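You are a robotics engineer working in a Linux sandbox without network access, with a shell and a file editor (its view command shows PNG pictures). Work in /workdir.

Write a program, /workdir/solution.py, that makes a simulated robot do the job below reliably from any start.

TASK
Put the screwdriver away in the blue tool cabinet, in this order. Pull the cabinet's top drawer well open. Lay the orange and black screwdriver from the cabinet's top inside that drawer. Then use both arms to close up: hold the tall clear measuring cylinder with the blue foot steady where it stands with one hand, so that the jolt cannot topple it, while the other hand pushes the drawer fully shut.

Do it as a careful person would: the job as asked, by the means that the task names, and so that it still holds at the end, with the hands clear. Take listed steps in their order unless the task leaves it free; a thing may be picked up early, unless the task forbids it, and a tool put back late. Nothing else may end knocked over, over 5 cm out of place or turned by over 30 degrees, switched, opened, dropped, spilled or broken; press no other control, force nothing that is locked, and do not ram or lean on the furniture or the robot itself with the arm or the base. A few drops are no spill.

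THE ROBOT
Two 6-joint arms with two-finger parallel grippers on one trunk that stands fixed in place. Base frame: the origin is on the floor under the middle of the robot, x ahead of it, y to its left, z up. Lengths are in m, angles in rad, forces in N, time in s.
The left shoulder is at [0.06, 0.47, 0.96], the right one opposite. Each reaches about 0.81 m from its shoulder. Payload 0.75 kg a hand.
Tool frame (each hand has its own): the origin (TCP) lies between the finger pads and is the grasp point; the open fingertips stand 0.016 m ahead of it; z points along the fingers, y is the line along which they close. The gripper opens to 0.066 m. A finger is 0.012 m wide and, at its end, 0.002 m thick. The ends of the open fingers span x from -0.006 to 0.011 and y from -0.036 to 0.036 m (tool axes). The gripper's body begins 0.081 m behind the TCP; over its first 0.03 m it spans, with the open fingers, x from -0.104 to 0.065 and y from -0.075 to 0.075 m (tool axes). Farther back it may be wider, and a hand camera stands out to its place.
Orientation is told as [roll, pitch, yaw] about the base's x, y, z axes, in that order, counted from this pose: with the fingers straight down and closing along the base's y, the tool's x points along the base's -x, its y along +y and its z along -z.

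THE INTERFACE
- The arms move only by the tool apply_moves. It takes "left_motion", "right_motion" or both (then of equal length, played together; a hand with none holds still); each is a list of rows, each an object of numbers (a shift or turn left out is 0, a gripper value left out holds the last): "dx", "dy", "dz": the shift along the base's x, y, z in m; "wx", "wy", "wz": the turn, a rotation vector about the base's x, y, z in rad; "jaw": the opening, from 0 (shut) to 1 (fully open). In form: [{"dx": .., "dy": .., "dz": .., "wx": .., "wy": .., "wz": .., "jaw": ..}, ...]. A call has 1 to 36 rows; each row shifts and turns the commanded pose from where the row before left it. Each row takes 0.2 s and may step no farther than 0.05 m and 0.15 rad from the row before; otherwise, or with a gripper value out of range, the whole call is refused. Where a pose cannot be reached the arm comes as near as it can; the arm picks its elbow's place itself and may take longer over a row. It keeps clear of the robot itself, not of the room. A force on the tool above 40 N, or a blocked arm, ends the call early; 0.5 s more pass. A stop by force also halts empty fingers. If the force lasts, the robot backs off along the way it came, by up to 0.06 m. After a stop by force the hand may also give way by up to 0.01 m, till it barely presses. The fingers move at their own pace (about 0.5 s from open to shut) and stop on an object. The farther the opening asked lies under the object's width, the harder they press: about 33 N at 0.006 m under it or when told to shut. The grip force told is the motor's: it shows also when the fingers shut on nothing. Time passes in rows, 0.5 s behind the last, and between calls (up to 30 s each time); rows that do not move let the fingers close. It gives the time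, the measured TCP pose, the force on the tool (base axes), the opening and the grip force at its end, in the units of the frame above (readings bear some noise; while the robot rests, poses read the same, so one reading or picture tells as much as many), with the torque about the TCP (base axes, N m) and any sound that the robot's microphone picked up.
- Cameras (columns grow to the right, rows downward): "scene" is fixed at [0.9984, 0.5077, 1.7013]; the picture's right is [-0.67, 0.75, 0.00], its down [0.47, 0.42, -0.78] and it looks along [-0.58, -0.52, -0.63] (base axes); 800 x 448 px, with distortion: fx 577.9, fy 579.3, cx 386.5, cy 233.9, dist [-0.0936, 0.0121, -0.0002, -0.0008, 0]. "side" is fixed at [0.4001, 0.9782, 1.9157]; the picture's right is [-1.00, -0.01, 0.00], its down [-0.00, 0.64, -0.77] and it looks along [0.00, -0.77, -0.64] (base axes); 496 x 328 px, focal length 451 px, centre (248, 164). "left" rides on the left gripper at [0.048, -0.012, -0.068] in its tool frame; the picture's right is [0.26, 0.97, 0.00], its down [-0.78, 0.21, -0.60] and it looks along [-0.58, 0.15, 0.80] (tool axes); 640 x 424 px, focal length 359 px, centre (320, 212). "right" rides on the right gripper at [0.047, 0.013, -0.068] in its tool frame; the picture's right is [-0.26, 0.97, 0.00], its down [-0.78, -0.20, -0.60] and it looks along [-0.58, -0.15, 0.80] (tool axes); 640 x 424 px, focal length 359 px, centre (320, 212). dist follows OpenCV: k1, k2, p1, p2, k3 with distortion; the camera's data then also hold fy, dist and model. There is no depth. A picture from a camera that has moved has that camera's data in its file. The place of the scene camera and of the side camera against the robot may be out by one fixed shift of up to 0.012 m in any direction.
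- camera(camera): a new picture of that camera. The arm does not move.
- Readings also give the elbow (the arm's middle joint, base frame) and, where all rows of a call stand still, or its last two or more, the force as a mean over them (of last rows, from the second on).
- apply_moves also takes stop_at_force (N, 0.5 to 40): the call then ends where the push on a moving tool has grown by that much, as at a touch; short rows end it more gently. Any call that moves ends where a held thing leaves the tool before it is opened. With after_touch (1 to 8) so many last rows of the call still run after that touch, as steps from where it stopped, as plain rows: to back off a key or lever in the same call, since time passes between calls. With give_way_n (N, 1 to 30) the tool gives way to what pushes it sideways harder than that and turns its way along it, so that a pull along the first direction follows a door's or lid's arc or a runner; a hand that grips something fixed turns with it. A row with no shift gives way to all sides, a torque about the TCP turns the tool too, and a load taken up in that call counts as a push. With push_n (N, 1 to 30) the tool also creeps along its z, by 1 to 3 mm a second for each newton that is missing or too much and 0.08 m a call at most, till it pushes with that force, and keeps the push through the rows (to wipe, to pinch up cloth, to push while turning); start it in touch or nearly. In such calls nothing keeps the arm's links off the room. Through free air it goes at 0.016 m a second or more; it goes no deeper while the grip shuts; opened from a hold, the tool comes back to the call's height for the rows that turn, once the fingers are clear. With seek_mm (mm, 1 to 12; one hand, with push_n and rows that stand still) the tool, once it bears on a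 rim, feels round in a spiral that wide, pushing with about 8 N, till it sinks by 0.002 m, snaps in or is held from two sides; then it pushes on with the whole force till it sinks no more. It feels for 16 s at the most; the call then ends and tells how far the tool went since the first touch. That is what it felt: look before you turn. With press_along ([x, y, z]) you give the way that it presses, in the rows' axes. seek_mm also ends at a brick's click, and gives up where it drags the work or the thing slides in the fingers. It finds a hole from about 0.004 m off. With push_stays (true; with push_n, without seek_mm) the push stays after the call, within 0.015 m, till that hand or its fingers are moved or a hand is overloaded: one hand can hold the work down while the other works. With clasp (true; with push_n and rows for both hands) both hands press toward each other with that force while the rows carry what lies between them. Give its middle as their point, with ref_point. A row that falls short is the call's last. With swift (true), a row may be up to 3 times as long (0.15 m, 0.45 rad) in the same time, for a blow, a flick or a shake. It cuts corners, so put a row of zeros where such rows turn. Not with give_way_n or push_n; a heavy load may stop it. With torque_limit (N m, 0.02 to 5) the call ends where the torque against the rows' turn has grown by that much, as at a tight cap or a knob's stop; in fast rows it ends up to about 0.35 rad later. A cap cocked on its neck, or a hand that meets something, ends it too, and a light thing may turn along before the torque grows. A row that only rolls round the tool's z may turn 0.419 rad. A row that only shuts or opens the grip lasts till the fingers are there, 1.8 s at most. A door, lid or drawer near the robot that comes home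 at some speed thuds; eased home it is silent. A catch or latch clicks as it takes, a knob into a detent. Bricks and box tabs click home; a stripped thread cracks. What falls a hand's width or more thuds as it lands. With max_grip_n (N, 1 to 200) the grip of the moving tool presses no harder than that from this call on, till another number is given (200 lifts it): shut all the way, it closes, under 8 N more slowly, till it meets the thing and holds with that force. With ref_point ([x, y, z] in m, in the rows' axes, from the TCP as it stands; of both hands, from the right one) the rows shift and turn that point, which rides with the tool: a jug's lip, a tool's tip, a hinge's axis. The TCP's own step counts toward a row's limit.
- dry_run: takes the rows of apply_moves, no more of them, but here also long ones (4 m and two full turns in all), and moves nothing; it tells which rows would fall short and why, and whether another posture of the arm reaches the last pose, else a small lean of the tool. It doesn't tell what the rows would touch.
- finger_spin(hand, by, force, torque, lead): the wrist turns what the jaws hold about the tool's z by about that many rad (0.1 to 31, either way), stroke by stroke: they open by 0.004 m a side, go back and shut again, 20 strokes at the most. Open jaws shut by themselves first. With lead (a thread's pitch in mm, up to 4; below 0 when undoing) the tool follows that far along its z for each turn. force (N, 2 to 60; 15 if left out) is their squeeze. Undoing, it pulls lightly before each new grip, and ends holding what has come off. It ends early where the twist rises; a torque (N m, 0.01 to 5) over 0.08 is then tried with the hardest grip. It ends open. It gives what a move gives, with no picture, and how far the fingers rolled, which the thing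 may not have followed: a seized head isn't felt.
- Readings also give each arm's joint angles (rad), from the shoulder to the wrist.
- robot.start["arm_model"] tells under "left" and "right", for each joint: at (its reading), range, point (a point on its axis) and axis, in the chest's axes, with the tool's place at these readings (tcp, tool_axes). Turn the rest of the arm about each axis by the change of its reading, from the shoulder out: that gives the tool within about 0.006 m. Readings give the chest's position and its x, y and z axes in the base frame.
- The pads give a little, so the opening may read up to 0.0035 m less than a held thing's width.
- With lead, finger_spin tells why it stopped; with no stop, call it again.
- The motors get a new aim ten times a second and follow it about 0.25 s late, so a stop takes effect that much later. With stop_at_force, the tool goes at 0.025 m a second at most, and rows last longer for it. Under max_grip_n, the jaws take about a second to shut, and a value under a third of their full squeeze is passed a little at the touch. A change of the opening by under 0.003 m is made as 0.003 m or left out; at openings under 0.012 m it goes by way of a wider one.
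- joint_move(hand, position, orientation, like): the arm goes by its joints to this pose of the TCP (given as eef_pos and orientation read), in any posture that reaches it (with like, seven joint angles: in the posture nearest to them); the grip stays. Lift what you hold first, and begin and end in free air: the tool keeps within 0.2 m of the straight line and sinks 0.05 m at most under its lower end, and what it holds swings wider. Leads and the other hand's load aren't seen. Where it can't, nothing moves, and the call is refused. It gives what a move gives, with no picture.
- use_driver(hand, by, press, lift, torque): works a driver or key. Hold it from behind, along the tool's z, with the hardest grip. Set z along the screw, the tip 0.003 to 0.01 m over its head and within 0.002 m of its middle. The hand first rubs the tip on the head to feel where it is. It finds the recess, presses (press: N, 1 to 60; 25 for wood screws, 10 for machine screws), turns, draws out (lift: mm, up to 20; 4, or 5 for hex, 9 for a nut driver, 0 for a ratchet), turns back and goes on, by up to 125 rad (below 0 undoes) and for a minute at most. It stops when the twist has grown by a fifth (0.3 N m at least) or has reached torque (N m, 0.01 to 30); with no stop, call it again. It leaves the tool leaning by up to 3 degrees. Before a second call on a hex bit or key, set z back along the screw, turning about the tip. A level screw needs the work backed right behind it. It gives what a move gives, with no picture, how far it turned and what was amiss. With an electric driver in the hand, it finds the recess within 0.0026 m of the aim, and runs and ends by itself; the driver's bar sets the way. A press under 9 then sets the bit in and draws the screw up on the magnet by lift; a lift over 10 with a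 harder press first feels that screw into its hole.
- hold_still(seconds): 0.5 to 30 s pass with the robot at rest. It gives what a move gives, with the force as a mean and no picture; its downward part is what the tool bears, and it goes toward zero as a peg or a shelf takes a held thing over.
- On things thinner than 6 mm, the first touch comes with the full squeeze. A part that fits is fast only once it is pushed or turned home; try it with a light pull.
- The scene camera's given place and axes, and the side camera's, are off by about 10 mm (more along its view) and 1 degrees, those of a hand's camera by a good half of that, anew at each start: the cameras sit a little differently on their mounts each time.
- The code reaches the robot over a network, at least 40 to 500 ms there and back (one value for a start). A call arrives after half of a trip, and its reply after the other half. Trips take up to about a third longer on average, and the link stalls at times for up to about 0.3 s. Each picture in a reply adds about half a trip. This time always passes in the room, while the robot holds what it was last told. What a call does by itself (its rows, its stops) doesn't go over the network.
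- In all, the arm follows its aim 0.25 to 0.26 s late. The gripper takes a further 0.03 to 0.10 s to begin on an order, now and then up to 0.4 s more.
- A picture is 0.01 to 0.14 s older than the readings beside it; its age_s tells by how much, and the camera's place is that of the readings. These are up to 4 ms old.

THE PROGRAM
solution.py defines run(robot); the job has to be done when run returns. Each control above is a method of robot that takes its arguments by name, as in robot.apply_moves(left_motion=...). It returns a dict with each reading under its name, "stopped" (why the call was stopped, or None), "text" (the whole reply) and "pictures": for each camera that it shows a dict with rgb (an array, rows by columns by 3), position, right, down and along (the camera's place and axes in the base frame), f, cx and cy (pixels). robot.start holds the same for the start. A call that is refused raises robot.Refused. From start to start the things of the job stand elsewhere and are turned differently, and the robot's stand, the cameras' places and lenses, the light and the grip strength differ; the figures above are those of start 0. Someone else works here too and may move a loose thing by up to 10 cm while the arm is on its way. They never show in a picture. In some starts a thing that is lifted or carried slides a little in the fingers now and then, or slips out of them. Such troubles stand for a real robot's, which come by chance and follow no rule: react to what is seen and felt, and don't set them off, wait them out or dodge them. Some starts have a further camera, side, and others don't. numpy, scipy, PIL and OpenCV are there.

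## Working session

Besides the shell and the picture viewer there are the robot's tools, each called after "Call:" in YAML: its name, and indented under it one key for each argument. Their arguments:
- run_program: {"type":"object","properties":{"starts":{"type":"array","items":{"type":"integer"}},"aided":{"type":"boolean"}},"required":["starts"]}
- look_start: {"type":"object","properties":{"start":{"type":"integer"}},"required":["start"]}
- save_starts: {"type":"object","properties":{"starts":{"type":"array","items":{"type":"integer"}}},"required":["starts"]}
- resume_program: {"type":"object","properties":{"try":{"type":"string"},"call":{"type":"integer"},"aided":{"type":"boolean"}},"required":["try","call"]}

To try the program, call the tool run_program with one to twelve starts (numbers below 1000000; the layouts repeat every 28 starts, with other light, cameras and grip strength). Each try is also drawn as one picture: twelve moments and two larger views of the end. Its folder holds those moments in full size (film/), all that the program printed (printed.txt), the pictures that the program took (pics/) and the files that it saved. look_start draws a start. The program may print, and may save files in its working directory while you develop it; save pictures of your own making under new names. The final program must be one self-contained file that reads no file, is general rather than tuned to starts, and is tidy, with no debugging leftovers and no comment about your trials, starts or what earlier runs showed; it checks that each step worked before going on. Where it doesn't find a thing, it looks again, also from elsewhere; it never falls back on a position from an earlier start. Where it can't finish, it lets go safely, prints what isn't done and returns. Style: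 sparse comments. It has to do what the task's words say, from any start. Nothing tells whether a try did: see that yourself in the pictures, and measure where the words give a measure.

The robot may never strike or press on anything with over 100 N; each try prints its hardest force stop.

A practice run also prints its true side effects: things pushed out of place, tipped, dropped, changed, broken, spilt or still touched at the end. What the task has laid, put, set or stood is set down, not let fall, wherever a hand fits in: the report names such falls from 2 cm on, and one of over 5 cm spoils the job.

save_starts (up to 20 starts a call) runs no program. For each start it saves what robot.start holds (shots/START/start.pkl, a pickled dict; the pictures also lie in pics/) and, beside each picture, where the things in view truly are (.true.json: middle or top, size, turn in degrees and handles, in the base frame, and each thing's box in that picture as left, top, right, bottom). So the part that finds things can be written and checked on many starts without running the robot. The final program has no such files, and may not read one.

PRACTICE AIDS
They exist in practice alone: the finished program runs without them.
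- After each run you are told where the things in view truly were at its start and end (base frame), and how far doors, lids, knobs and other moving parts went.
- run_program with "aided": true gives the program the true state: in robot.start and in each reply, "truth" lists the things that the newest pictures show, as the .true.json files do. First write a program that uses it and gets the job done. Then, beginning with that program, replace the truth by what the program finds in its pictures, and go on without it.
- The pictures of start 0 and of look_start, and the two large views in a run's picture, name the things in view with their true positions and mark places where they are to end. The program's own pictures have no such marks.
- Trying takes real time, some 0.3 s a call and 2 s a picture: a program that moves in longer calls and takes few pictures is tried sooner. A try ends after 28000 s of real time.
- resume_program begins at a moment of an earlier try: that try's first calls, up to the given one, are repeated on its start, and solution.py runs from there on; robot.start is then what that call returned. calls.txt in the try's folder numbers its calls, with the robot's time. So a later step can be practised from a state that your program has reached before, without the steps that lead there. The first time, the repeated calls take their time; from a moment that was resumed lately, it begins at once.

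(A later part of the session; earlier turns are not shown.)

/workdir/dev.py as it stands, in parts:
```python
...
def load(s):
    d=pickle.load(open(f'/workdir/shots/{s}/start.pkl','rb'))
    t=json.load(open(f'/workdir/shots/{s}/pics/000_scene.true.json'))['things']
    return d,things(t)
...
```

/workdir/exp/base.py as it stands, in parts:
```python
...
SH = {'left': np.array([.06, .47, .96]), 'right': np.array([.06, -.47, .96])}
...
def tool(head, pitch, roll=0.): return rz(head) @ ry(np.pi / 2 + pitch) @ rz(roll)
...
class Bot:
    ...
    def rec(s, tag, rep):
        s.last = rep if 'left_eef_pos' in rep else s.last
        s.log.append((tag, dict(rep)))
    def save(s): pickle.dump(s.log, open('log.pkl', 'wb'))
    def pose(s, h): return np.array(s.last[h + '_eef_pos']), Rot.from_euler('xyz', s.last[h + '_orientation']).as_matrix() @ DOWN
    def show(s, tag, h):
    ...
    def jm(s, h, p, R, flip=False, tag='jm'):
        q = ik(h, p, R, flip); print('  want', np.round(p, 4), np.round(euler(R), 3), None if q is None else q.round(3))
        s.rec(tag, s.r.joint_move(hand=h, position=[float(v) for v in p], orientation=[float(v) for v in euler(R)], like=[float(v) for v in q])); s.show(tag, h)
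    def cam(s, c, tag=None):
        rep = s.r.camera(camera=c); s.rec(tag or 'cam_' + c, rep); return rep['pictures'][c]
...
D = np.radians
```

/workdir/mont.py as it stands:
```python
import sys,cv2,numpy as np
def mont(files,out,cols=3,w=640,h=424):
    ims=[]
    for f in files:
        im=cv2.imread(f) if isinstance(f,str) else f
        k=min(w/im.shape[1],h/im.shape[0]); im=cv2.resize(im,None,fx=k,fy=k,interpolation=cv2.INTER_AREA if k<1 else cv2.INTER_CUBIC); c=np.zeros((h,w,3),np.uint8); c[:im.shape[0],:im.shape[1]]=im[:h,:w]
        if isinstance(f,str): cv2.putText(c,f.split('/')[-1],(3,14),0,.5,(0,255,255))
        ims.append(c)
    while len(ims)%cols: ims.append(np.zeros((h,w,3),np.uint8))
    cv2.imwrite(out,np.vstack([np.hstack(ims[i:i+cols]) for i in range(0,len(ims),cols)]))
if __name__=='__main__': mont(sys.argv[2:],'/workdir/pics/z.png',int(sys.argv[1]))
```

Call:
run_program:
  starts: [1,2,3,9,14,26,40,43]
  aided: true

```text
start 1: the program ran to its end; ended at 31 s after 35 calls; force stops 0; side effects: none; picture: runs/006_start1/film.png
truly, at the start (base frame, m): top tool cabinet drawer middle [0.708, -0.142, 0.872], slid to 0.0 (shut 0.0, open 0.375); cross screwdriver middle [0.499, -0.204, 0.975], turned 49.0 degrees; 250 ml measuring cylinder middle [0.622, -0.392, 1.09], turned 3.0 degrees
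truly, at the end (base frame, m): top tool cabinet drawer middle [0.708, -0.142, 0.872], slid to 0.0 (shut 0.0, open 0.375); cross screwdriver middle [0.499, -0.204, 0.975], turned 49.0 degrees; 250 ml measuring cylinder middle [0.622, -0.392, 1.09], turned 3.0 degrees
truly, parts that move: top tool cabinet drawer slides from 0 (shut) to 375 (open) mm: 0 at the start, 0 to 0 on the way, 0 at the end

start 2: the program ran to its end; ended at 30 s after 35 calls; force stops 0; side effects: none; picture: runs/006_start2/film.png
truly, at the start (base frame, m): top tool cabinet drawer middle [0.637, -0.001, 0.872], slid to 0.0 (shut 0.0, open 0.375); cross screwdriver middle [0.624, -0.068, 0.975], turned 139.0 degrees; 250 ml measuring cylinder middle [0.544, -0.318, 1.09], turned -119.0 degrees
truly, at the end (base frame, m): top tool cabinet drawer middle [0.637, -0.001, 0.872], slid to 0.0 (shut 0.0, open 0.375); cross screwdriver middle [0.624, -0.068, 0.975], turned 139.0 degrees; 250 ml measuring cylinder middle [0.544, -0.318, 1.09], turned -119.0 degrees
truly, parts that move: top tool cabinet drawer slides from 0 (shut) to 375 (open) mm: 0 at the start, 0 to 0 on the way, 0 at the end; second tool cabinet drawer slides from 0 (shut) to 375 (open) mm: 0 at the start, 0 to 0 on the way, 0 at the end

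start 3: the program ran to its end; ended at 35 s after 35 calls; force stops 0; side effects: none; picture: runs/006_start3/film.png
truly, at the start (base frame, m): top tool cabinet drawer middle [0.708, -0.142, 0.872], slid to 0.0 (shut 0.0, open 0.375); cross screwdriver middle [0.667, -0.03, 0.975], turned 45.0 degrees; 250 ml measuring cylinder middle [0.735, -0.336, 1.09], turned -23.0 degrees
truly, at the end (base frame, m): top tool cabinet drawer middle [0.708, -0.142, 0.872], slid to 0.0 (shut 0.0, open 0.375); cross screwdriver middle [0.667, -0.03, 0.975], turned 45.0 degrees; 250 ml measuring cylinder middle [0.735, -0.336, 1.09], turned -23.0 degrees
truly, parts that move: top tool cabinet drawer slides from 0 (shut) to 375 (open) mm: 0 at the start, 0 to 0 on the way, 0 at the end

start 9: the program ran to its end; ended at 30 s after 35 calls; force stops 0; side effects: none; picture: runs/006_start9/film.png
truly, at the start (base frame, m): top tool cabinet drawer middle [0.708, -0.001, 0.872], slid to 0.0 (shut 0.0, open 0.375); cross screwdriver middle [0.612, 0.03, 0.975], turned -140.0 degrees; 250 ml measuring cylinder middle [0.59, -0.146, 1.09], turned 133.0 degrees
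truly, at the end (base frame, m): top tool cabinet drawer middle [0.708, -0.001, 0.872], slid to 0.0 (shut 0.0, open 0.375); cross screwdriver middle [0.612, 0.03, 0.975], turned -140.0 degrees; 250 ml measuring cylinder middle [0.59, -0.146, 1.09], turned 133.0 degrees
truly, parts that move: top tool cabinet drawer slides from 0 (shut) to 375 (open) mm: 0 at the start, 0 to 0 on the way, 0 at the end; second tool cabinet drawer slides from 0 (shut) to 375 (open) mm: 0 at the start, 0 to 0 on the way, 0 at the end

start 14: the program ran to its end; ended at 30 s after 35 calls; force stops 0; side effects: none; picture: runs/006_start14/film.png
truly, at the start (base frame, m): top tool cabinet drawer middle [0.708, -0.072, 0.872], slid to 0.0 (shut 0.0, open 0.375); cross screwdriver middle [0.749, -0.207, 0.975], turned 153.0 degrees; 250 ml measuring cylinder middle [0.677, -0.385, 1.09], turned -17.0 degrees
truly, at the end (base frame, m): top tool cabinet drawer middle [0.708, -0.072, 0.872], slid to 0.0 (shut 0.0, open 0.375); cross screwdriver middle [0.749, -0.207, 0.975], turned 153.0 degrees; 250 ml measuring cylinder middle [0.677, -0.385, 1.09], turned -17.0 degrees
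truly, parts that move: top tool cabinet drawer slides from 0 (shut) to 375 (open) mm: 0 at the start, 0 to 0 on the way, 0 at the end; second tool cabinet drawer slides from 0 (shut) to 375 (open) mm: 0 at the start, 0 to 0 on the way, 0 at the end

start 26: the program ran to its end; ended at 31 s after 35 calls; force stops 0; side effects: none; picture: runs/006_start26/film.png
truly, at the start (base frame, m): top tool cabinet drawer middle [0.743, -0.036, 0.872], slid to 0.0 (shut 0.0, open 0.375); cross screwdriver middle [0.651, -0.092, 0.975], turned 116.0 degrees; 250 ml measuring cylinder middle [0.662, -0.277, 1.09], turned -121.0 degrees
truly, at the end (base frame, m): top tool cabinet drawer middle [0.743, -0.036, 0.872], slid to 0.0 (shut 0.0, open 0.375); cross screwdriver middle [0.651, -0.092, 0.975], turned 116.0 degrees; 250 ml measuring cylinder middle [0.662, -0.277, 1.09], turned -121.0 degrees
truly, parts that move: top tool cabinet drawer slides from 0 (shut) to 375 (open) mm: 0 at the start, 0 to 0 on the way, 0 at the end; second tool cabinet drawer slides from 0 (shut) to 375 (open) mm: 0 at the start, 0 to 0 on the way, 0 at the end

start 40: the program ran to its end; ended at 31 s after 35 calls; force stops 0; side effects: none; picture: runs/006_start40/film.png
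truly, at the start (base frame, m): top tool cabinet drawer middle [0.637, -0.001, 0.872], slid to 0.0 (shut 0.0, open 0.375); cross screwdriver middle [0.617, -0.116, 0.975], turned 130.0 degrees; 250 ml measuring cylinder middle [0.537, -0.294, 1.09], turned 49.0 degrees
truly, at the end (base frame, m): top tool cabinet drawer middle [0.637, -0.001, 0.872], slid to 0.0 (shut 0.0, open 0.375); cross screwdriver middle [0.617, -0.116, 0.975], turned 130.0 degrees; 250 ml measuring cylinder middle [0.537, -0.294, 1.09], turned 49.0 degrees
truly, parts that move: top tool cabinet drawer slides from 0 (shut) to 375 (open) mm: 0 at the start, 0 to 0 on the way, 0 at the end; second tool cabinet drawer slides from 0 (shut) to 375 (open) mm: 0 at the start, 0 to 0 on the way, 0 at the end

start 43: the program ran to its end; ended at 29 s after 35 calls; force stops 0; side effects: none; picture: runs/006_start43/film.png
truly, at the start (base frame, m): top tool cabinet drawer middle [0.779, -0.001, 0.872], slid to 0.0 (shut 0.0, open 0.375); cross screwdriver middle [0.655, -0.065, 0.975], turned 19.0 degrees; 250 ml measuring cylinder middle [0.659, -0.264, 1.09], turned 28.0 degrees
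truly, at the end (base frame, m): top tool cabinet drawer middle [0.779, -0.001, 0.872], slid to 0.0 (shut 0.0, open 0.375); cross screwdriver middle [0.655, -0.065, 0.975], turned 19.0 degrees; 250 ml measuring cylinder middle [0.659, -0.264, 1.09], turned 28.0 degrees
truly, parts that move: top tool cabinet drawer slides from 0 (shut) to 375 (open) mm: 0 at the start, 0 to 0 on the way, 0 at the end; second tool cabinet drawer slides from 0 (shut) to 375 (open) mm: 0 at the start, 0 to 0 on the way, 0 at the end
```

```bash
cd /workdir; python3 - <<'E'
import pickle,numpy as np,cv2
from mont import mont
L=pickle.load(open('runs/006_start26/log.pkl','rb'))
ims=[np.ascontiguousarray(list(r['pictures'].values())[0]['rgb'][...,::-1]) for t,r in L if t in('pic','fing','other')]
ims+= [np.ascontiguousarray(list(r['pictures'].values())[0]['rgb'][...,::-1]) for t,r in L if t in('fingj',)][:2]
mont(ims,'pics/z.png',4,480,318)
E
```

```text
(no output)
```

View /workdir/pics/z.png

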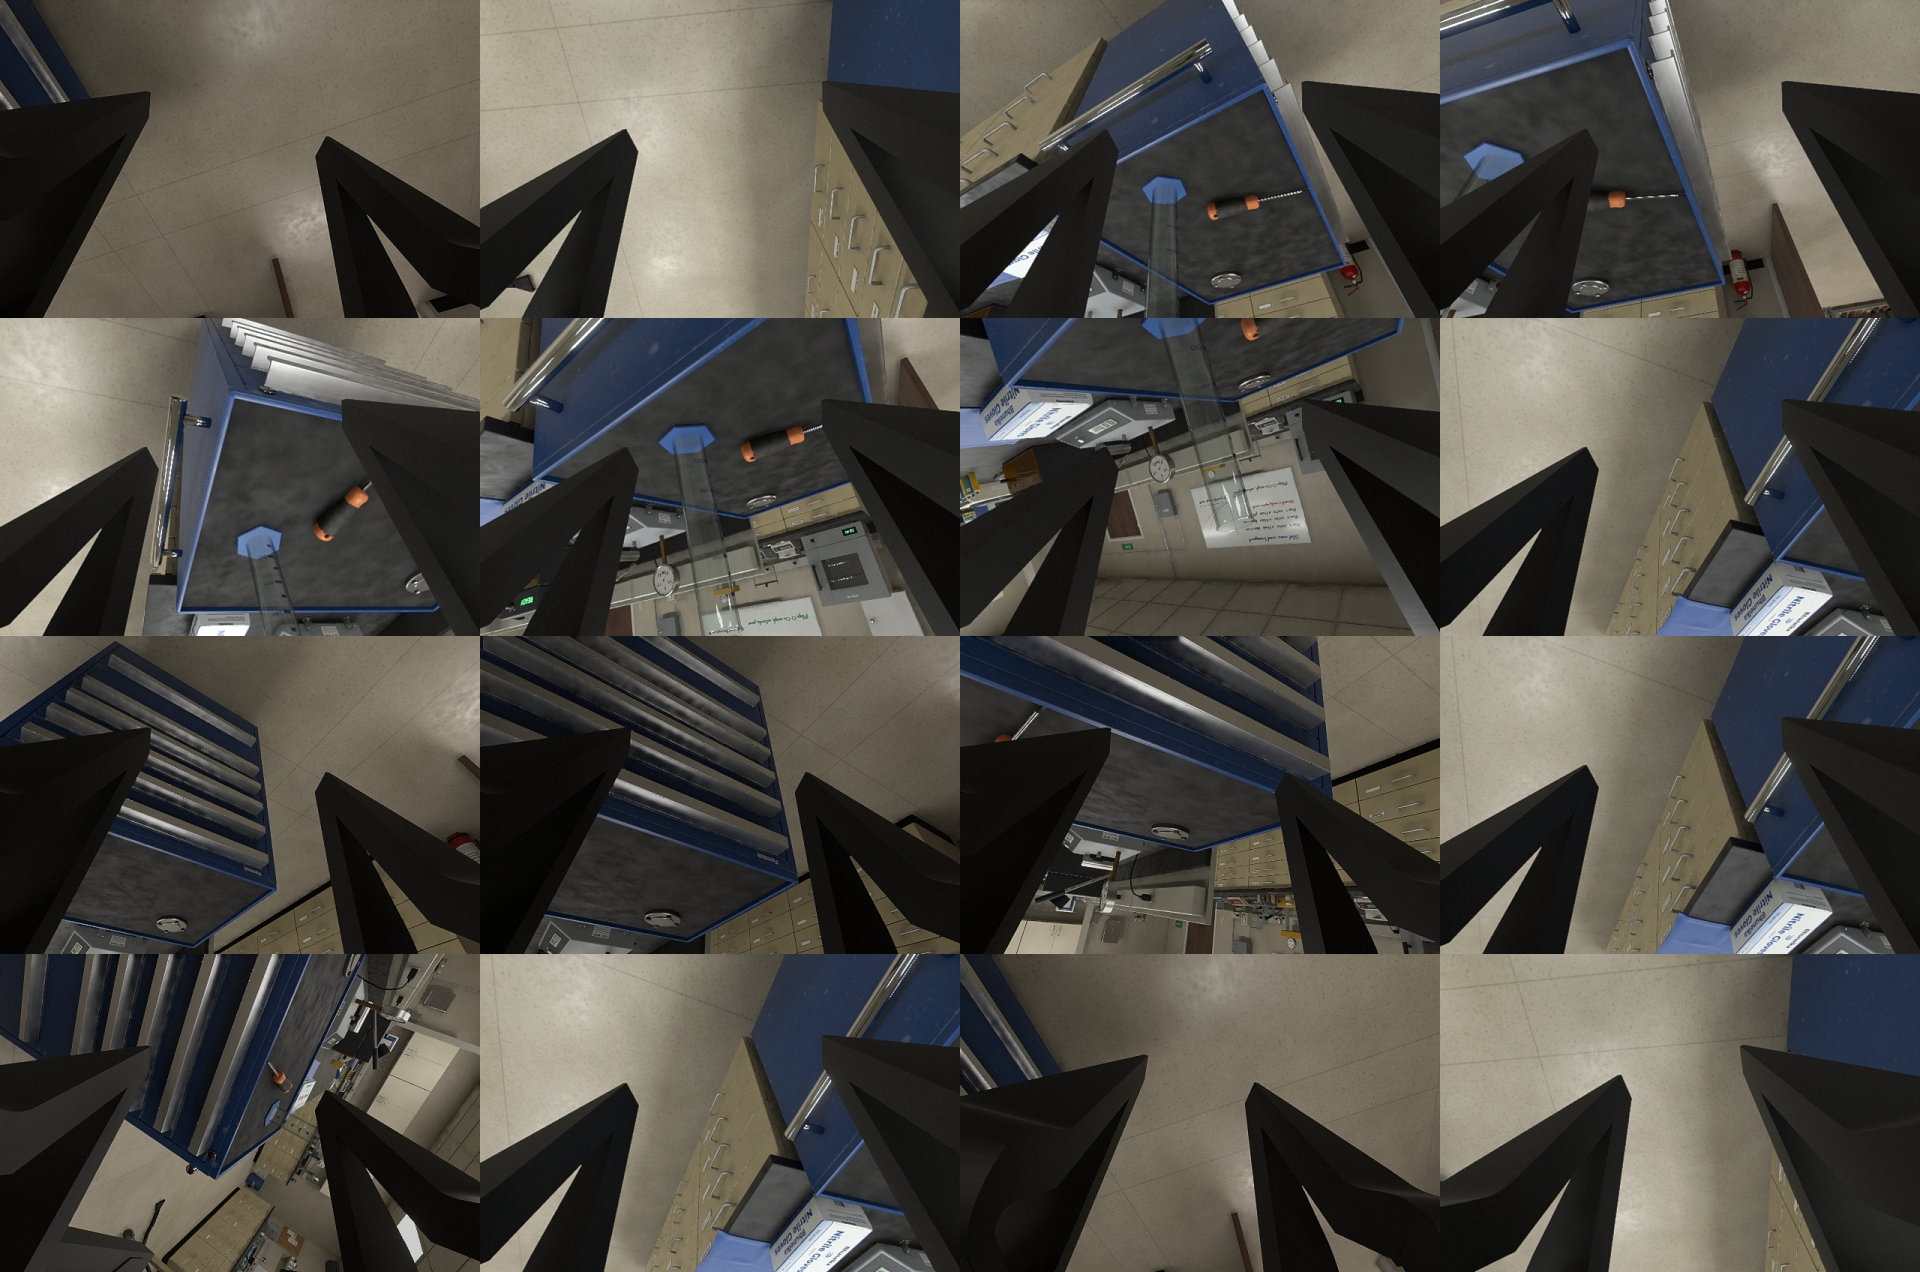

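```bash
cd /workdir; cat > exp/e5.py <<'E'
def run(robot):
    b = Bot(robot); b.show = lambda *a: None
    try:
        def at(hand, head, r, z, pitch, roll=0, yaw=0, flip=False, tag='pic'):
            p = SH[hand] + r * np.array([math.cos(D(head)), math.sin(D(head)), 0]); p[2] = z
            b.jm(hand, p, tool(D(head + yaw), D(pitch), D(roll)), flip); b.cam(hand, tag)
        at('left', 35, .32, 1.16, 95, tag='fing')
        at('right', -70, .32, 1.16, 95, tag='fing')
        for j in (.5, 1):
            b.rec('j', robot.apply_moves(left_motion=[{'jaw': j}] * 4, right_motion=[{'jaw': j}] * 4))
            if j < 1: b.cam('left', 'fingj'); b.cam('right', 'fingj')
        b.cam('scene')
        at('right', 28, .34, 1.27, 62)
        at('left', -38, .34, 1.27, 62)
    finally:
        b.save()
E
cat exp/base.py exp/e5.py | sed 's/; print(.  want.*$//' > solution.py
```

```text
(no output)
```

Call:
run_program:
  starts: [0,4,5,6,7,8,10,11,12,13,15,16]
  aided: true

```text
start 0: the program ran to its end; ended at 16 s after 13 calls; force stops 0; side effects: none; picture: runs/007_start0/film.png
truly, at the start (base frame, m): top tool cabinet drawer middle [0.779, -0.072, 0.872], slid to 0.0 (shut 0.0, open 0.375); cross screwdriver middle [0.624, -0.101, 0.975], turned 45.0 degrees; 250 ml measuring cylinder middle [0.682, -0.185, 1.09], turned 0.0 degrees
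truly, at the end (base frame, m): top tool cabinet drawer middle [0.779, -0.072, 0.872], slid to 0.0 (shut 0.0, open 0.375); cross screwdriver middle [0.624, -0.101, 0.975], turned 45.0 degrees; 250 ml measuring cylinder middle [0.682, -0.185, 1.09], turned 0.0 degrees
truly, parts that move: top tool cabinet drawer slides from 0 (shut) to 375 (open) mm: 0 at the start, 0 to 0 on the way, 0 at the end

start 4: the program ran to its end; ended at 17 s after 13 calls; force stops 0; side effects: none; picture: runs/007_start4/film.png
truly, at the start (base frame, m): top tool cabinet drawer middle [0.708, -0.072, 0.872], slid to 0.0 (shut 0.0, open 0.375); cross screwdriver middle [0.607, -0.108, 0.975], turned -124.0 degrees; 250 ml measuring cylinder middle [0.745, -0.251, 1.09], turned -62.0 degrees
truly, at the end (base frame, m): top tool cabinet drawer middle [0.708, -0.072, 0.872], slid to 0.0 (shut 0.0, open 0.375); cross screwdriver middle [0.607, -0.108, 0.975], turned -124.0 degrees; 250 ml measuring cylinder middle [0.745, -0.251, 1.09], turned -62.0 degrees
truly, parts that move: top tool cabinet drawer slides from 0 (shut) to 375 (open) mm: 0 at the start, 0 to 0 on the way, 0 at the end

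start 5: the program ran to its end; ended at 20 s after 13 calls; force stops 0; side effects: none; picture: runs/007_start5/film.png
truly, at the start (base frame, m): top tool cabinet drawer middle [0.708, -0.142, 0.872], slid to 0.0 (shut 0.0, open 0.375); cross screwdriver middle [0.57, -0.191, 0.975], turned -123.0 degrees; 250 ml measuring cylinder middle [0.647, -0.312, 1.09], turned -68.0 degrees
truly, at the end (base frame, m): top tool cabinet drawer middle [0.708, -0.142, 0.872], slid to 0.0 (shut 0.0, open 0.375); cross screwdriver middle [0.57, -0.191, 0.975], turned -123.0 degrees; 250 ml measuring cylinder middle [0.647, -0.312, 1.09], turned -68.0 degrees
truly, parts that move: top tool cabinet drawer slides from 0 (shut) to 375 (open) mm: 0 at the start, 0 to 0 on the way, 0 at the end

start 6: the program ran to its end; ended at 19 s after 13 calls; force stops 0; side effects: none; picture: runs/007_start6/film.png
truly, at the start (base frame, m): top tool cabinet drawer middle [0.708, -0.142, 0.872], slid to 0.0 (shut 0.0, open 0.375); cross screwdriver middle [0.642, -0.18, 0.975], turned -179.0 degrees; 250 ml measuring cylinder middle [0.621, -0.409, 1.09], turned 24.0 degrees
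truly, at the end (base frame, m): top tool cabinet drawer middle [0.708, -0.142, 0.872], slid to 0.0 (shut 0.0, open 0.375); cross screwdriver middle [0.642, -0.18, 0.975], turned -179.0 degrees; 250 ml measuring cylinder middle [0.621, -0.409, 1.09], turned 24.0 degrees
truly, parts that move: top tool cabinet drawer slides from 0 (shut) to 375 (open) mm: 0 at the start, 0 to 0 on the way, 0 at the end

start 7: the program ran to its end; ended at 17 s after 13 calls; force stops 0; side effects: none; picture: runs/007_start7/film.png
truly, at the start (base frame, m): top tool cabinet drawer middle [0.708, -0.001, 0.872], slid to 0.0 (shut 0.0, open 0.375); cross screwdriver middle [0.624, -0.028, 0.975], turned 51.0 degrees; 250 ml measuring cylinder middle [0.598, -0.221, 1.09], turned 25.0 degrees
truly, at the end (base frame, m): top tool cabinet drawer middle [0.708, -0.001, 0.872], slid to 0.0 (shut 0.0, open 0.375); cross screwdriver middle [0.624, -0.028, 0.975], turned 51.0 degrees; 250 ml measuring cylinder middle [0.598, -0.221, 1.09], turned 25.0 degrees
truly, parts that move: top tool cabinet drawer slides from 0 (shut) to 375 (open) mm: 0 at the start, 0 to 0 on the way, 0 at the end

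start 8: the program ran to its end; ended at 19 s after 13 calls; force stops 0; side effects: none; picture: runs/007_start8/film.png
truly, at the start (base frame, m): top tool cabinet drawer middle [0.637, -0.001, 0.872], slid to 0.0 (shut 0.0, open 0.375); cross screwdriver middle [0.517, -0.052, 0.975], turned -131.0 degrees; 250 ml measuring cylinder middle [0.593, -0.273, 1.09], turned 55.0 degrees
truly, at the end (base frame, m): top tool cabinet drawer middle [0.637, -0.001, 0.872], slid to 0.0 (shut 0.0, open 0.375); cross screwdriver middle [0.517, -0.052, 0.975], turned -131.0 degrees; 250 ml measuring cylinder middle [0.593, -0.273, 1.09], turned 55.0 degrees
truly, parts that move: top tool cabinet drawer slides from 0 (shut) to 375 (open) mm: 0 at the start, 0 to 0 on the way, 0 at the end

start 10: the program ran to its end; ended at 18 s after 13 calls; force stops 0; side effects: none; picture: runs/007_start10/film.png
truly, at the start (base frame, m): top tool cabinet drawer middle [0.708, -0.142, 0.872], slid to 0.0 (shut 0.0, open 0.375); cross screwdriver middle [0.699, -0.146, 0.975], turned 89.0 degrees; 250 ml measuring cylinder middle [0.545, -0.339, 1.09], turned 4.0 degrees
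truly, at the end (base frame, m): top tool cabinet drawer middle [0.708, -0.142, 0.872], slid to 0.0 (shut 0.0, open 0.375); cross screwdriver middle [0.699, -0.146, 0.975], turned 89.0 degrees; 250 ml measuring cylinder middle [0.545, -0.339, 1.09], turned 4.0 degrees
truly, parts that move: top tool cabinet drawer slides from 0 (shut) to 375 (open) mm: 0 at the start, 0 to 0 on the way, 0 at the end

start 11: the program ran to its end; ended at 17 s after 13 calls; force stops 0; side effects: none; picture: runs/007_start11/film.png
truly, at the start (base frame, m): top tool cabinet drawer middle [0.708, -0.142, 0.872], slid to 0.0 (shut 0.0, open 0.375); cross screwdriver middle [0.643, -0.22, 0.975], turned -107.0 degrees; 250 ml measuring cylinder middle [0.675, -0.407, 1.09], turned 16.0 degrees
truly, at the end (base frame, m): top tool cabinet drawer middle [0.708, -0.142, 0.872], slid to 0.0 (shut 0.0, open 0.375); cross screwdriver middle [0.643, -0.22, 0.975], turned -107.0 degrees; 250 ml measuring cylinder middle [0.675, -0.407, 1.09], turned 16.0 degrees
truly, parts that move: top tool cabinet drawer slides from 0 (shut) to 375 (open) mm: 0 at the start, 0 to 0 on the way, 0 at the end

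start 12: the program ran to its end; ended at 20 s after 13 calls; force stops 0; side effects: none; picture: runs/007_start12/film.png
truly, at the start (base frame, m): top tool cabinet drawer middle [0.637, -0.001, 0.872], slid to 0.0 (shut 0.0, open 0.375); cross screwdriver middle [0.617, -0.116, 0.975], turned 130.0 degrees; 250 ml measuring cylinder middle [0.537, -0.294, 1.09], turned 49.0 degrees
truly, at the end (base frame, m): top tool cabinet drawer middle [0.637, -0.001, 0.872], slid to 0.0 (shut 0.0, open 0.375); cross screwdriver middle [0.617, -0.116, 0.975], turned 130.0 degrees; 250 ml measuring cylinder middle [0.537, -0.294, 1.09], turned 49.0 degrees
truly, parts that move: top tool cabinet drawer slides from 0 (shut) to 375 (open) mm: 0 at the start, 0 to 0 on the way, 0 at the end

start 13: the program ran to its end; ended at 15 s after 13 calls; force stops 0; side effects: none; picture: runs/007_start13/film.png
truly, at the start (base frame, m): top tool cabinet drawer middle [0.708, -0.142, 0.872], slid to 0.0 (shut 0.0, open 0.375); cross screwdriver middle [0.605, -0.208, 0.975], turned -65.0 degrees; 250 ml measuring cylinder middle [0.716, -0.362, 1.09], turned -93.0 degrees
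truly, at the end (base frame, m): top tool cabinet drawer middle [0.708, -0.142, 0.872], slid to 0.0 (shut 0.0, open 0.375); cross screwdriver middle [0.605, -0.208, 0.975], turned -65.0 degrees; 250 ml measuring cylinder middle [0.716, -0.362, 1.09], turned -93.0 degrees
truly, parts that move: top tool cabinet drawer slides from 0 (shut) to 375 (open) mm: 0 at the start, 0 to 0 on the way, 0 at the end

start 15: the program ran to its end; ended at 13 s after 13 calls; force stops 0; side effects: none; picture: runs/007_start15/film.png
truly, at the start (base frame, m): top tool cabinet drawer middle [0.779, -0.001, 0.872], slid to 0.0 (shut 0.0, open 0.375); cross screwdriver middle [0.655, -0.065, 0.975], turned 19.0 degrees; 250 ml measuring cylinder middle [0.659, -0.265, 1.09], turned 28.0 degrees
truly, at the end (base frame, m): top tool cabinet drawer middle [0.779, -0.001, 0.872], slid to 0.0 (shut 0.0, open 0.375); cross screwdriver middle [0.655, -0.065, 0.975], turned 19.0 degrees; 250 ml measuring cylinder middle [0.659, -0.265, 1.09], turned 28.0 degrees
truly, parts that move: top tool cabinet drawer slides from 0 (shut) to 375 (open) mm: 0 at the start, 0 to 0 on the way, 0 at the end

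start 16: the program ran to its end; ended at 19 s after 13 calls; force stops 0; side effects: none; picture: runs/007_start16/film.png
truly, at the start (base frame, m): top tool cabinet drawer middle [0.637, 0.07, 0.872], slid to 0.0 (shut 0.0, open 0.375); cross screwdriver middle [0.61, 0.107, 0.975], turned -91.0 degrees; 250 ml measuring cylinder middle [0.572, -0.218, 1.09], turned -112.0 degrees
truly, at the end (base frame, m): top tool cabinet drawer middle [0.637, 0.07, 0.872], slid to 0.0 (shut 0.0, open 0.375); cross screwdriver middle [0.61, 0.107, 0.975], turned -91.0 degrees; 250 ml measuring cylinder middle [0.572, -0.218, 1.09], turned -112.0 degrees
truly, parts that move: top tool cabinet drawer slides from 0 (shut) to 375 (open) mm: 0 at the start, 0 to 0 on the way, 0 at the end
```

```bash
cd /workdir; python3 - <<'E'
import pickle,numpy as np,cv2,glob
from mont import mont
ims=[]
for s in (0,5,16):
    L=pickle.load(open(f'runs/007_start{s}/log.pkl','rb'))
    ims+=[cv2.convertScaleAbs(np.ascontiguousarray(list(r['pictures'].values())[0]['rgb'][...,::-1]),alpha=1.4) for t,r in L if t in('pic','fing')]
mont(ims,'pics/z.png',4,480,318)
# fit straight edges to the finger silhouettes
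for d in sorted(glob.glob('runs/007_*'))[:12]:
    L=pickle.load(open(d+'/log.pkl','rb'))
    for t,r in L:
        if t=='fing':
            (c,p),=r['pictures'].items()
            g=cv2.GaussianBlur(p['rgb'][...,0].astype(np.float32),(0,0),1)
            m=(g<0.55*cv2.GaussianBlur(cv2.dilate(g,np.ones((61,61))),(0,0),20)).astype(np.uint8)
            cs,_=cv2.findContours(m,cv2.RETR_EXTERNAL,cv2.CHAIN_APPROX_NONE)
            if d[-2:] in('t0','16'): print(d,c,[cv2.approxPolyDP(k,2,True)[:,0].tolist() for k in cs if cv2.contourArea(k)>8000])
E
```

```text
runs/007_start0 left [[[427, 161], [412, 192], [451, 423], [557, 423], [544, 388], [480, 268], [480, 261], [565, 354], [583, 364], [580, 371], [568, 376], [568, 383], [585, 412], [587, 409], [580, 401], [582, 394], [601, 369], [639, 380], [639, 277]], [[178, 96], [0, 102], [0, 225], [31, 208], [35, 209], [0, 236], [0, 423], [7, 423], [39, 368], [116, 372], [133, 423], [162, 423], [172, 412], [181, 412], [186, 417], [186, 423], [205, 423], [194, 409], [185, 404], [170, 403], [158, 413], [155, 409], [151, 411], [136, 371], [130, 364], [46, 358], [178, 135]]]
runs/007_start0 right [[[166, 149], [0, 223], [0, 327], [111, 237], [113, 238], [30, 374], [5, 423], [125, 423], [133, 395], [141, 396], [147, 402], [145, 403], [149, 404], [142, 411], [154, 411], [151, 407], [168, 397], [183, 401], [155, 390], [133, 392], [138, 378], [140, 388], [167, 387], [175, 377], [168, 370], [151, 369], [161, 366], [150, 360], [144, 363], [141, 371], [139, 370], [142, 348], [184, 181]], [[427, 78], [429, 117], [599, 422], [639, 423], [639, 242], [573, 192], [576, 191], [639, 224], [639, 155], [627, 155], [626, 151], [619, 154], [610, 149], [603, 151], [595, 148], [573, 148], [557, 156], [551, 155], [544, 161], [530, 161], [524, 158], [523,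 153], [513, 142], [514, 127], [522, 119], [526, 121], [529, 118], [534, 120], [540, 117], [545, 119], [566, 116], [572, 119], [614, 119], [639, 116], [639, 69]]]
runs/007_start16 left [[[472, 181], [452, 214], [501, 423], [609, 423], [539, 302], [541, 301], [639, 400], [639, 273]], [[185, 112], [0, 133], [1, 183], [30, 183], [24, 190], [30, 189], [33, 192], [35, 189], [37, 191], [38, 188], [50, 188], [55, 184], [66, 187], [68, 183], [76, 184], [78, 181], [86, 187], [85, 196], [89, 197], [80, 214], [71, 220], [72, 224], [67, 228], [67, 233], [59, 241], [55, 240], [58, 243], [74, 234], [72, 243], [46, 289], [46, 295], [38, 306], [31, 329], [12, 361], [0, 372], [0, 423], [42, 423], [74, 364], [165, 377], [168, 381], [144, 423], [156, 423], [163, 408], [168, 409], [170, 415], [163, 423], [232, 423], [231, 418], [225, 414], [208, 412], [203, 408], [203, 403], [200, 402], [189, 378], [179, 369], [79, 354], [186, 153]], [[0, 123], [176, 74], [178, 62], [184, 59], [183, 35], [177, 21], [176, 0], [146, 0], [153, 60], [149, 66], [140, 63], [136, 19], [140, 0], [79, 0], [88, 45], [91, 33], [99, 74], [93, 77], [85, 75], [74, 16], [74, 0], [37, 0], [49, 53], [51, 55], [52, 51], [56, 51], [64, 79], [63, 82], [56, 84], [48, 82], [30, 0], [0, 0], [0, 33], [4, 44], [0, 44], [0, 77], [6, 92], [0, 94]]]
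runs/007_start16 right [[[192, 176], [0, 286], [0, 423], [176, 423], [200, 362], [196, 361], [183, 399], [172, 410], [169, 409], [178, 366], [183, 359], [182, 343], [186, 340], [200, 349], [200, 340], [204, 335], [200, 328], [194, 329], [191, 334], [187, 333], [188, 311], [209, 206]], [[457, 112], [458, 150], [609, 423], [639, 423], [639, 310], [633, 309], [631, 304], [627, 303], [621, 285], [616, 282], [617, 277], [610, 274], [597, 244], [568, 218], [557, 197], [554, 184], [560, 179], [560, 175], [591, 171], [629, 184], [637, 182], [639, 186], [639, 130], [482, 112]]]
```

View /workdir/pics/z.png

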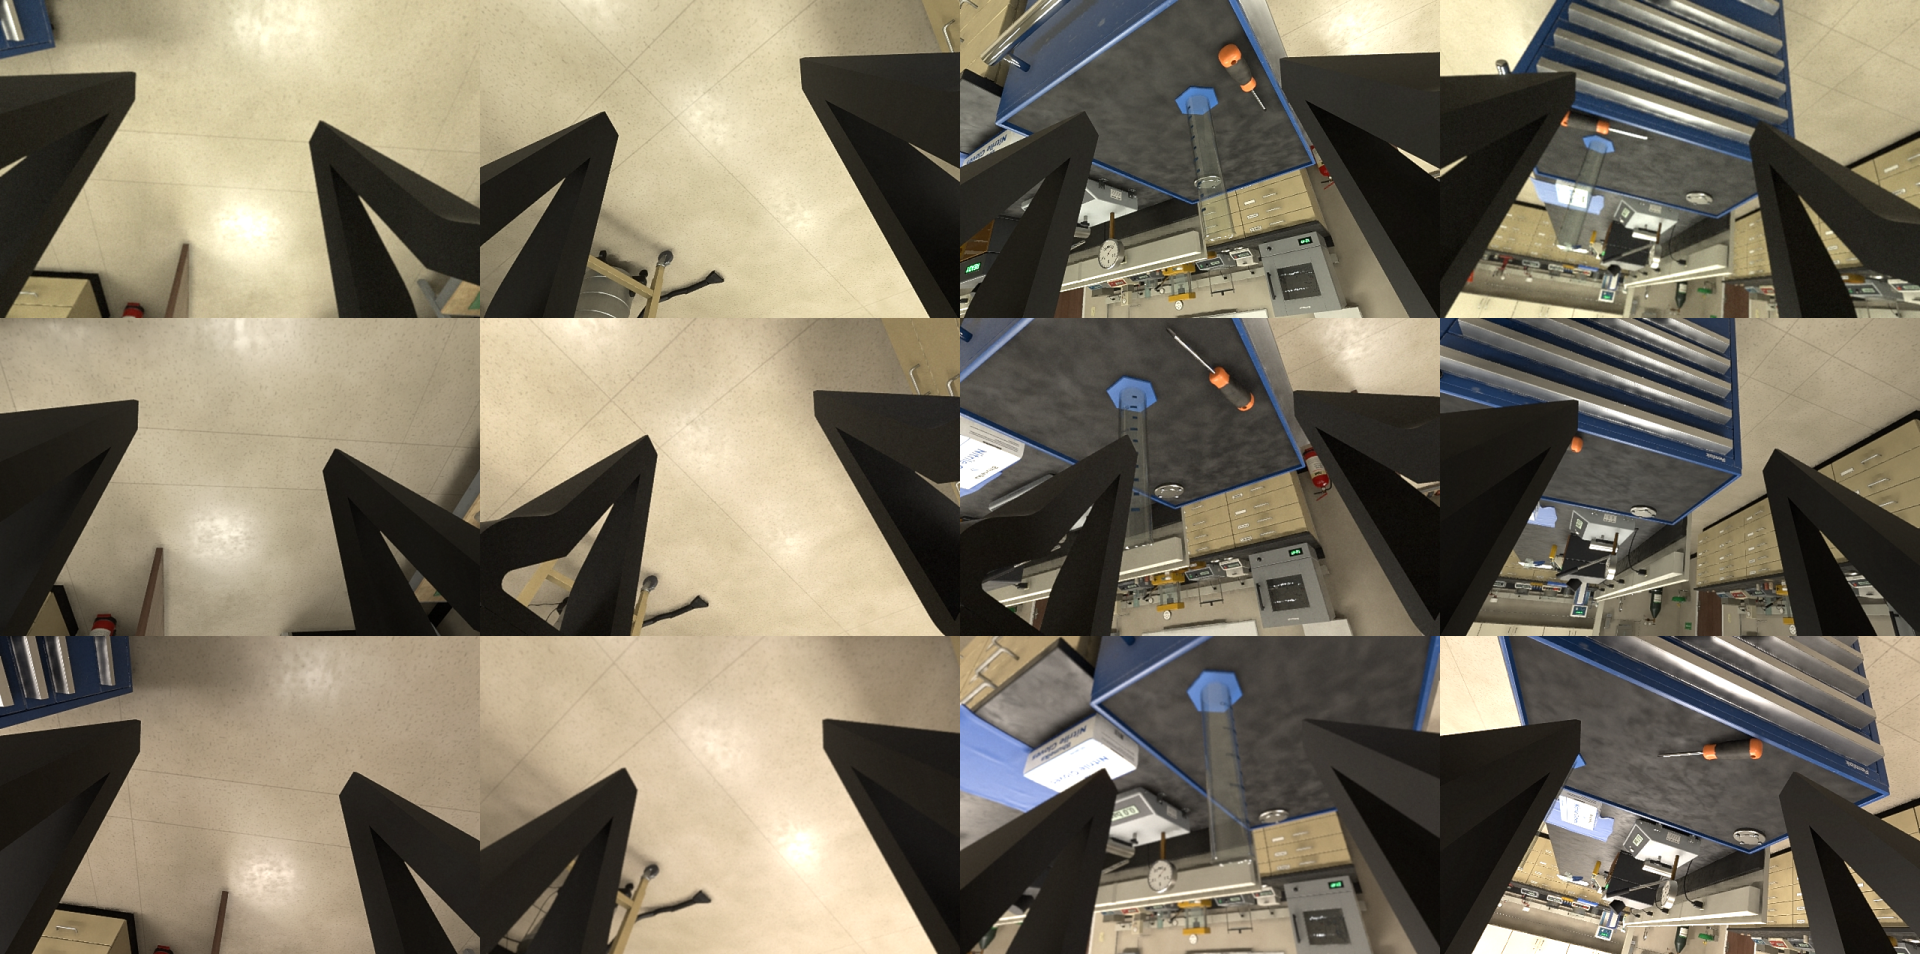

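```bash
cd /workdir; mkdir -p src; cat > src/a_geom.py <<'E'
"""Put the screwdriver into the cabinet's top drawer, then shut it while holding the cylinder."""
import math

import cv2
import numpy as np
from scipy.optimize import least_squares
from scipy.spatial.transform import Rotation

UP = np.array([0.0, 0.0, 1.0])
DEG = math.pi / 180


class Trouble(Exception):
    """A step that cannot be finished."""


# ---------------------------------------------------------------- geometry

def unit(v):
    v = np.asarray(v, float)
    return v / np.linalg.norm(v, axis=-1, keepdims=True)


def wrap(angle):
    return (angle + math.pi) % (2 * math.pi) - math.pi


def level(angle):
    return np.array([math.cos(angle), math.sin(angle), 0.0])


def bearing(v):
    return math.atan2(v[1], v[0])


def rot_z(angle):
    c, s = math.cos(angle), math.sin(angle)
    return np.array([[c, -s, 0], [s, c, 0], [0, 0, 1.0]])


def rot_y(angle):
    c, s = math.cos(angle), math.sin(angle)
    return np.array([[c, 0, s], [0, 1.0, 0], [-s, 0, c]])


def turn(vector):
    return cv2.Rodrigues(np.asarray(vector, float))[0]


def turn_between(a, b):
    return Rotation.from_matrix(b @ a.T).as_rotvec()


def aim(heading, dip, roll=0.0):
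    """Tool axes for fingers that point `dip` under the horizon."""
    return rot_z(heading) @ rot_y(math.pi / 2 + dip) @ rot_z(roll)


def line(a, b, count):
    return np.linspace(np.asarray(a, float), np.asarray(b, float), count)

E
cat > src/b_view.py <<'E'

# ---------------------------------------------------------------- pictures

class View:
    """A picture with its camera; `axes` has the rows right, down, along."""

    def __init__(self, picture):
        self.rgb = np.asarray(picture['rgb'])[..., :3].astype(np.float32)
        self.place = np.array(picture['position'], float)
        self.axes = Rotation.from_matrix([picture[k] for k in ('right', 'down', 'along')]).as_matrix()
        self.focal = np.array([picture['f'], picture.get('fy', picture['f'])], float)
        self.centre = np.array([picture['cx'], picture['cy']], float) - 0.5
        self.dist = np.array(picture.get('dist', np.zeros(5)), float)
        self.free = np.ones(self.rgb.shape[:2], np.float32)
        r, g, b = cv2.split(cv2.GaussianBlur(self.rgb, (0, 0), 0.8))
        self.light = np.log(r + g + b + 15)
        self.blue = (b - r) / (b + r + 16)
        self.orange = (r - g) / (r + g + 16)

    def pixels(self, q):
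        """Pixels of points given in the camera's axes; far outside for those it cannot see."""
        depth = np.maximum(q[..., 2], 1e-4)
        x, y = q[..., 0] / depth, q[..., 1] / depth
        k1, k2, p1, p2, k3 = self.dist
        r2 = np.minimum(x * x + y * y, 2.0)
        gain = 1 + r2 * (k1 + r2 * (k2 + r2 * k3))
        x, y = (x * gain + 2 * p1 * x * y + p2 * (r2 + 2 * x * x),
                y * gain + 2 * p2 * x * y + p1 * (r2 + 2 * y * y))
        return np.clip(np.stack([x, y], -1) * self.focal + self.centre, -9000, 9000)

    def project(self, points):
        return self.pixels((np.asarray(points) - self.place) @ self.axes.T)

    def on_plane(self, pixels, height):
        flat = (np.asarray(pixels, float).reshape(-1, 1, 2) - self.centre) / self.focal
        flat = cv2.undistortPoints(flat, np.eye(3), self.dist).reshape(-1, 2)
        rays = np.c_[flat, np.ones(len(flat))] @ self.axes
        return self.place + rays * ((height - self.place[2]) / np.minimum(rays[:, 2], -1e-3))[:, None]

    def sees(self, points):
        return sample(self.free, self.project(points)) > 0.5


def sample(image, pixels):
    """Image values at any array of pixels; 0 outside."""
    flat = np.asarray(pixels, np.float32).reshape(-1, 2)
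    padded = np.zeros((len(flat) // 1024 + 1, 1024, 2), np.float32)
    padded.reshape(-1, 2)[:len(flat)] = flat
    values = cv2.remap(image, padded, None, cv2.INTER_LINEAR, borderValue=0)
    return values.reshape(-1)[:len(flat)].reshape(np.shape(pixels)[:-1])


def find_steps(image, free, pixels, normals, reach):
    """Along each normal, the offset and height of the strongest rise in the image."""
    offsets = np.arange(-reach - 2, reach + 2.1, 0.5)
    spots = pixels[:, None] + offsets[:, None] * normals[:, None]
    values, usable = sample(image, spots), sample(free, spots) > 0.99
    rise = (values[:, 6:] - values[:, :-6]) * (usable[:, 6:] & usable[:, :-6])
    offsets = offsets[3:-3]
    best = np.argmax((rise * (1 - 0.4 * (offsets / reach) ** 2))[:, 1:-1], axis=1) + 1
    before, peak, after = (rise[np.arange(len(rise)), best + k] for k in (-1, 0, 1))
    fine = np.clip((after - before) / np.maximum(2 * (2 * peak - before - after), 1e-6), -1, 1)
    return offsets[best] + 0.5 * fine, peak * (np.minimum(before, after) > 0)


def edge_normals(project, points, tangents, outward):
    """Pixels of edge points, and picture normals that point to the side `outward` leads to."""
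    pixels = project(points)
    along = project(points + 1e-3 * tangents) - pixels + 1e-9
    normals = unit(along[:, ::-1] * [1, -1])
    side = np.sum((project(points + 1e-3 * outward) - pixels) * normals, axis=1)
    return pixels, normals * np.where(side < 0, -1, 1)[:, None]

E
cat > fitfing.py <<'E'
import glob,pickle
exec(open('src/a_geom.py').read()+open('src/b_view.py').read())
DOWN=np.diag([-1.,1,-1])
def edges(m,w):
    x1,x2,zt,dy,th,s1,s3x,s3y,s1y=m
    P=[];T=[];O=[]
    for sg in(-1,1):
        y=w/2+dy
        for a,b,n,o in (((x1,y,zt),(x1-s1*.03,y+s1y*.03,zt-.03),12,(-1,-1,0)),((x1+.001,y,zt),(x2-.001,y,zt),8,(0,-1,1)),((x2+s3x*.003,y+th+s3y*.003,zt-.003),(x2+s3x*.02,y+th+s3y*.02,zt-.02),12,(1,1,1))):
            k=np.array([1,sg,1]); P.append(line(a,b,n)*k); T.append(np.tile(unit(np.subtract(b,a))*k,(n,1))); O.append(np.tile(unit(o)*k,(n,1)))
    return np.vstack(P),np.vstack(T),np.vstack(O)
data=[]
for d in sorted(glob.glob('runs/007_*')):
    L=pickle.load(open(d+'/log.pkl','rb')); last=None; G={}
    for t,r in L:
        if 'left_eef_pos' in r: last=r
        if t in('fing','fingj'):
            (c,p),=r['pictures'].items(); v=View(p)
            R=Rotation.from_euler('xyz',last[c+'_orientation']).as_matrix()@DOWN; tp=np.array(last[c+'_eef_pos'])
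            v.place=R.T@(v.place-tp); v.axes=v.axes@R
            G.setdefault(c,[]).append((v,last[c+'_width']))
    data+=[(d,c,g) for c,g in G.items()]
for c in('left','right'):
    print(c,np.mean([g[0][0].place for d,k,g in data if k==c],0).round(5),np.std([g[0][0].place for d,k,g in data if k==c],0).round(5),np.mean([g[0][0].axes for d,k,g in data if k==c],0).round(4).tolist())
print([w for v,w in data[0][2]])
m=np.array([-.005,.005,.016,0,.002,.3,.3,.4,0])
def pj(v,x): A=v.axes@turn(x[3:]); p=v.place+x[:3]; return lambda P: v.pixels((P-p)@A.T)
X=np.zeros((len(data),6))
g1=np.arange(-.015,.0151,.0015); S=np.stack(np.meshgrid(g1,g1,g1),-1).reshape(-1,3)
for rnd in range(3):
  for i,(d,c,g) in enumerate(data):
    sc=0
    for v,w in g:
        P,T,O=edges(m,w); px,n=edge_normals(v.project,P,T,O); q=v.project(P[None]-S[:,None]); im=cv2.GaussianBlur(v.light,(0,0),3)
        sc=sc+(sample(im,q+5*n)-sample(im,q-5*n)).clip(-1,1).mean(1)
    X[i,:3]=S[np.argmax(sc)]; X[i,3:]=0
  for reach in (14,7,4):
    obs=[]
    for i,(d,c,g) in enumerate(data):
        for v,w in g:
            P,T,O=edges(m,w); px,n=edge_normals(pj(v,X[i]),P,T,O); off,h=find_steps(v.light,v.free,px,n,reach); obs.append((i,v,w,px+off[:,None]*n,n,h>.25))
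    def res(z):
        mm=z[:9].copy(); mm[2]=.016; XX=z[9:].reshape(-1,6)
        r=[np.sum((pj(v,XX[i])(edges(mm,w)[0])-px)*n,1)*ok for i,v,w,px,n,ok in obs]
        return np.concatenate(r+[(XX/[.004,.004,.004,.008,.008,.008]).ravel(),[z[2]-.016]])
    o=least_squares(res,np.r_[m,X.ravel()],loss='soft_l1',x_scale='jac',max_nfev=12); m=o.x[:9]; X=o.x[9:].reshape(-1,6)
  print(m.round(4),np.median(abs(o.fun)),np.percentile(abs(o.fun),[90,99]))
for c in('left','right'):
    k=[i for i,(d,cc,g) in enumerate(data) if cc==c]; print(c,(X[k].mean(0)*1000).round(1),(X[k].std(0)*1000).round(1),(abs(X[k]).max(0)*1000).round(1))
pickle.dump({(d,c):X[i] for i,(d,c,g) in enumerate(data)},open('mounts.pkl','wb'))
E
time python3 fitfing.py
```

```text
left [ 0.0481  -0.01185 -0.06859] [0.00114 0.00117 0.00075] [[0.2562, 0.9666, -0.0003], [-0.7759, 0.2055, -0.5964], [-0.5765, 0.153, 0.8027]]
right [ 0.048    0.01213 -0.06809] [0.00099 0.00084 0.00027] [[-0.2576, 0.9663, 0.0004], [-0.7757, -0.2066, -0.5963], [-0.5761, -0.1539, 0.8028]]
[0.066, 0.033]
[-1.000e-03  8.600e-03  1.600e-02  2.000e-04  2.200e-03  3.314e-01
  2.140e-01  3.980e-01  8.550e-02] 0.42911912167322763 [1.24405966 3.45354289]
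[-1.000e-03  8.600e-03  1.600e-02  2.000e-04  2.200e-03  3.319e-01
  2.138e-01  3.989e-01  8.590e-02] 0.4309955066150686 [1.24497378 3.41587535]
[-1.000e-03  8.600e-03  1.600e-02  2.000e-04  2.200e-03  3.319e-01
  2.139e-01  3.986e-01  8.600e-02] 0.4306633634655115 [1.24182537 3.41242744]
left [ -0.3   1.8  -0.1 -13.4  -0.8  -9.5] [ 5.1  4.   7.2 11.3  8.2 13.7] [ 8.7  9.  13.6 36.5 16.  45. ]
right [-0.2 -0.2 -0.  17.7  1.2 10. ] [ 4.3  4.   8.7 14.4  4.7 12.7] [ 9.   8.  15.5 47.3  9.6 33.5]
real	1m48.349s
user	1m57.645s
sys	0m1.348s
```

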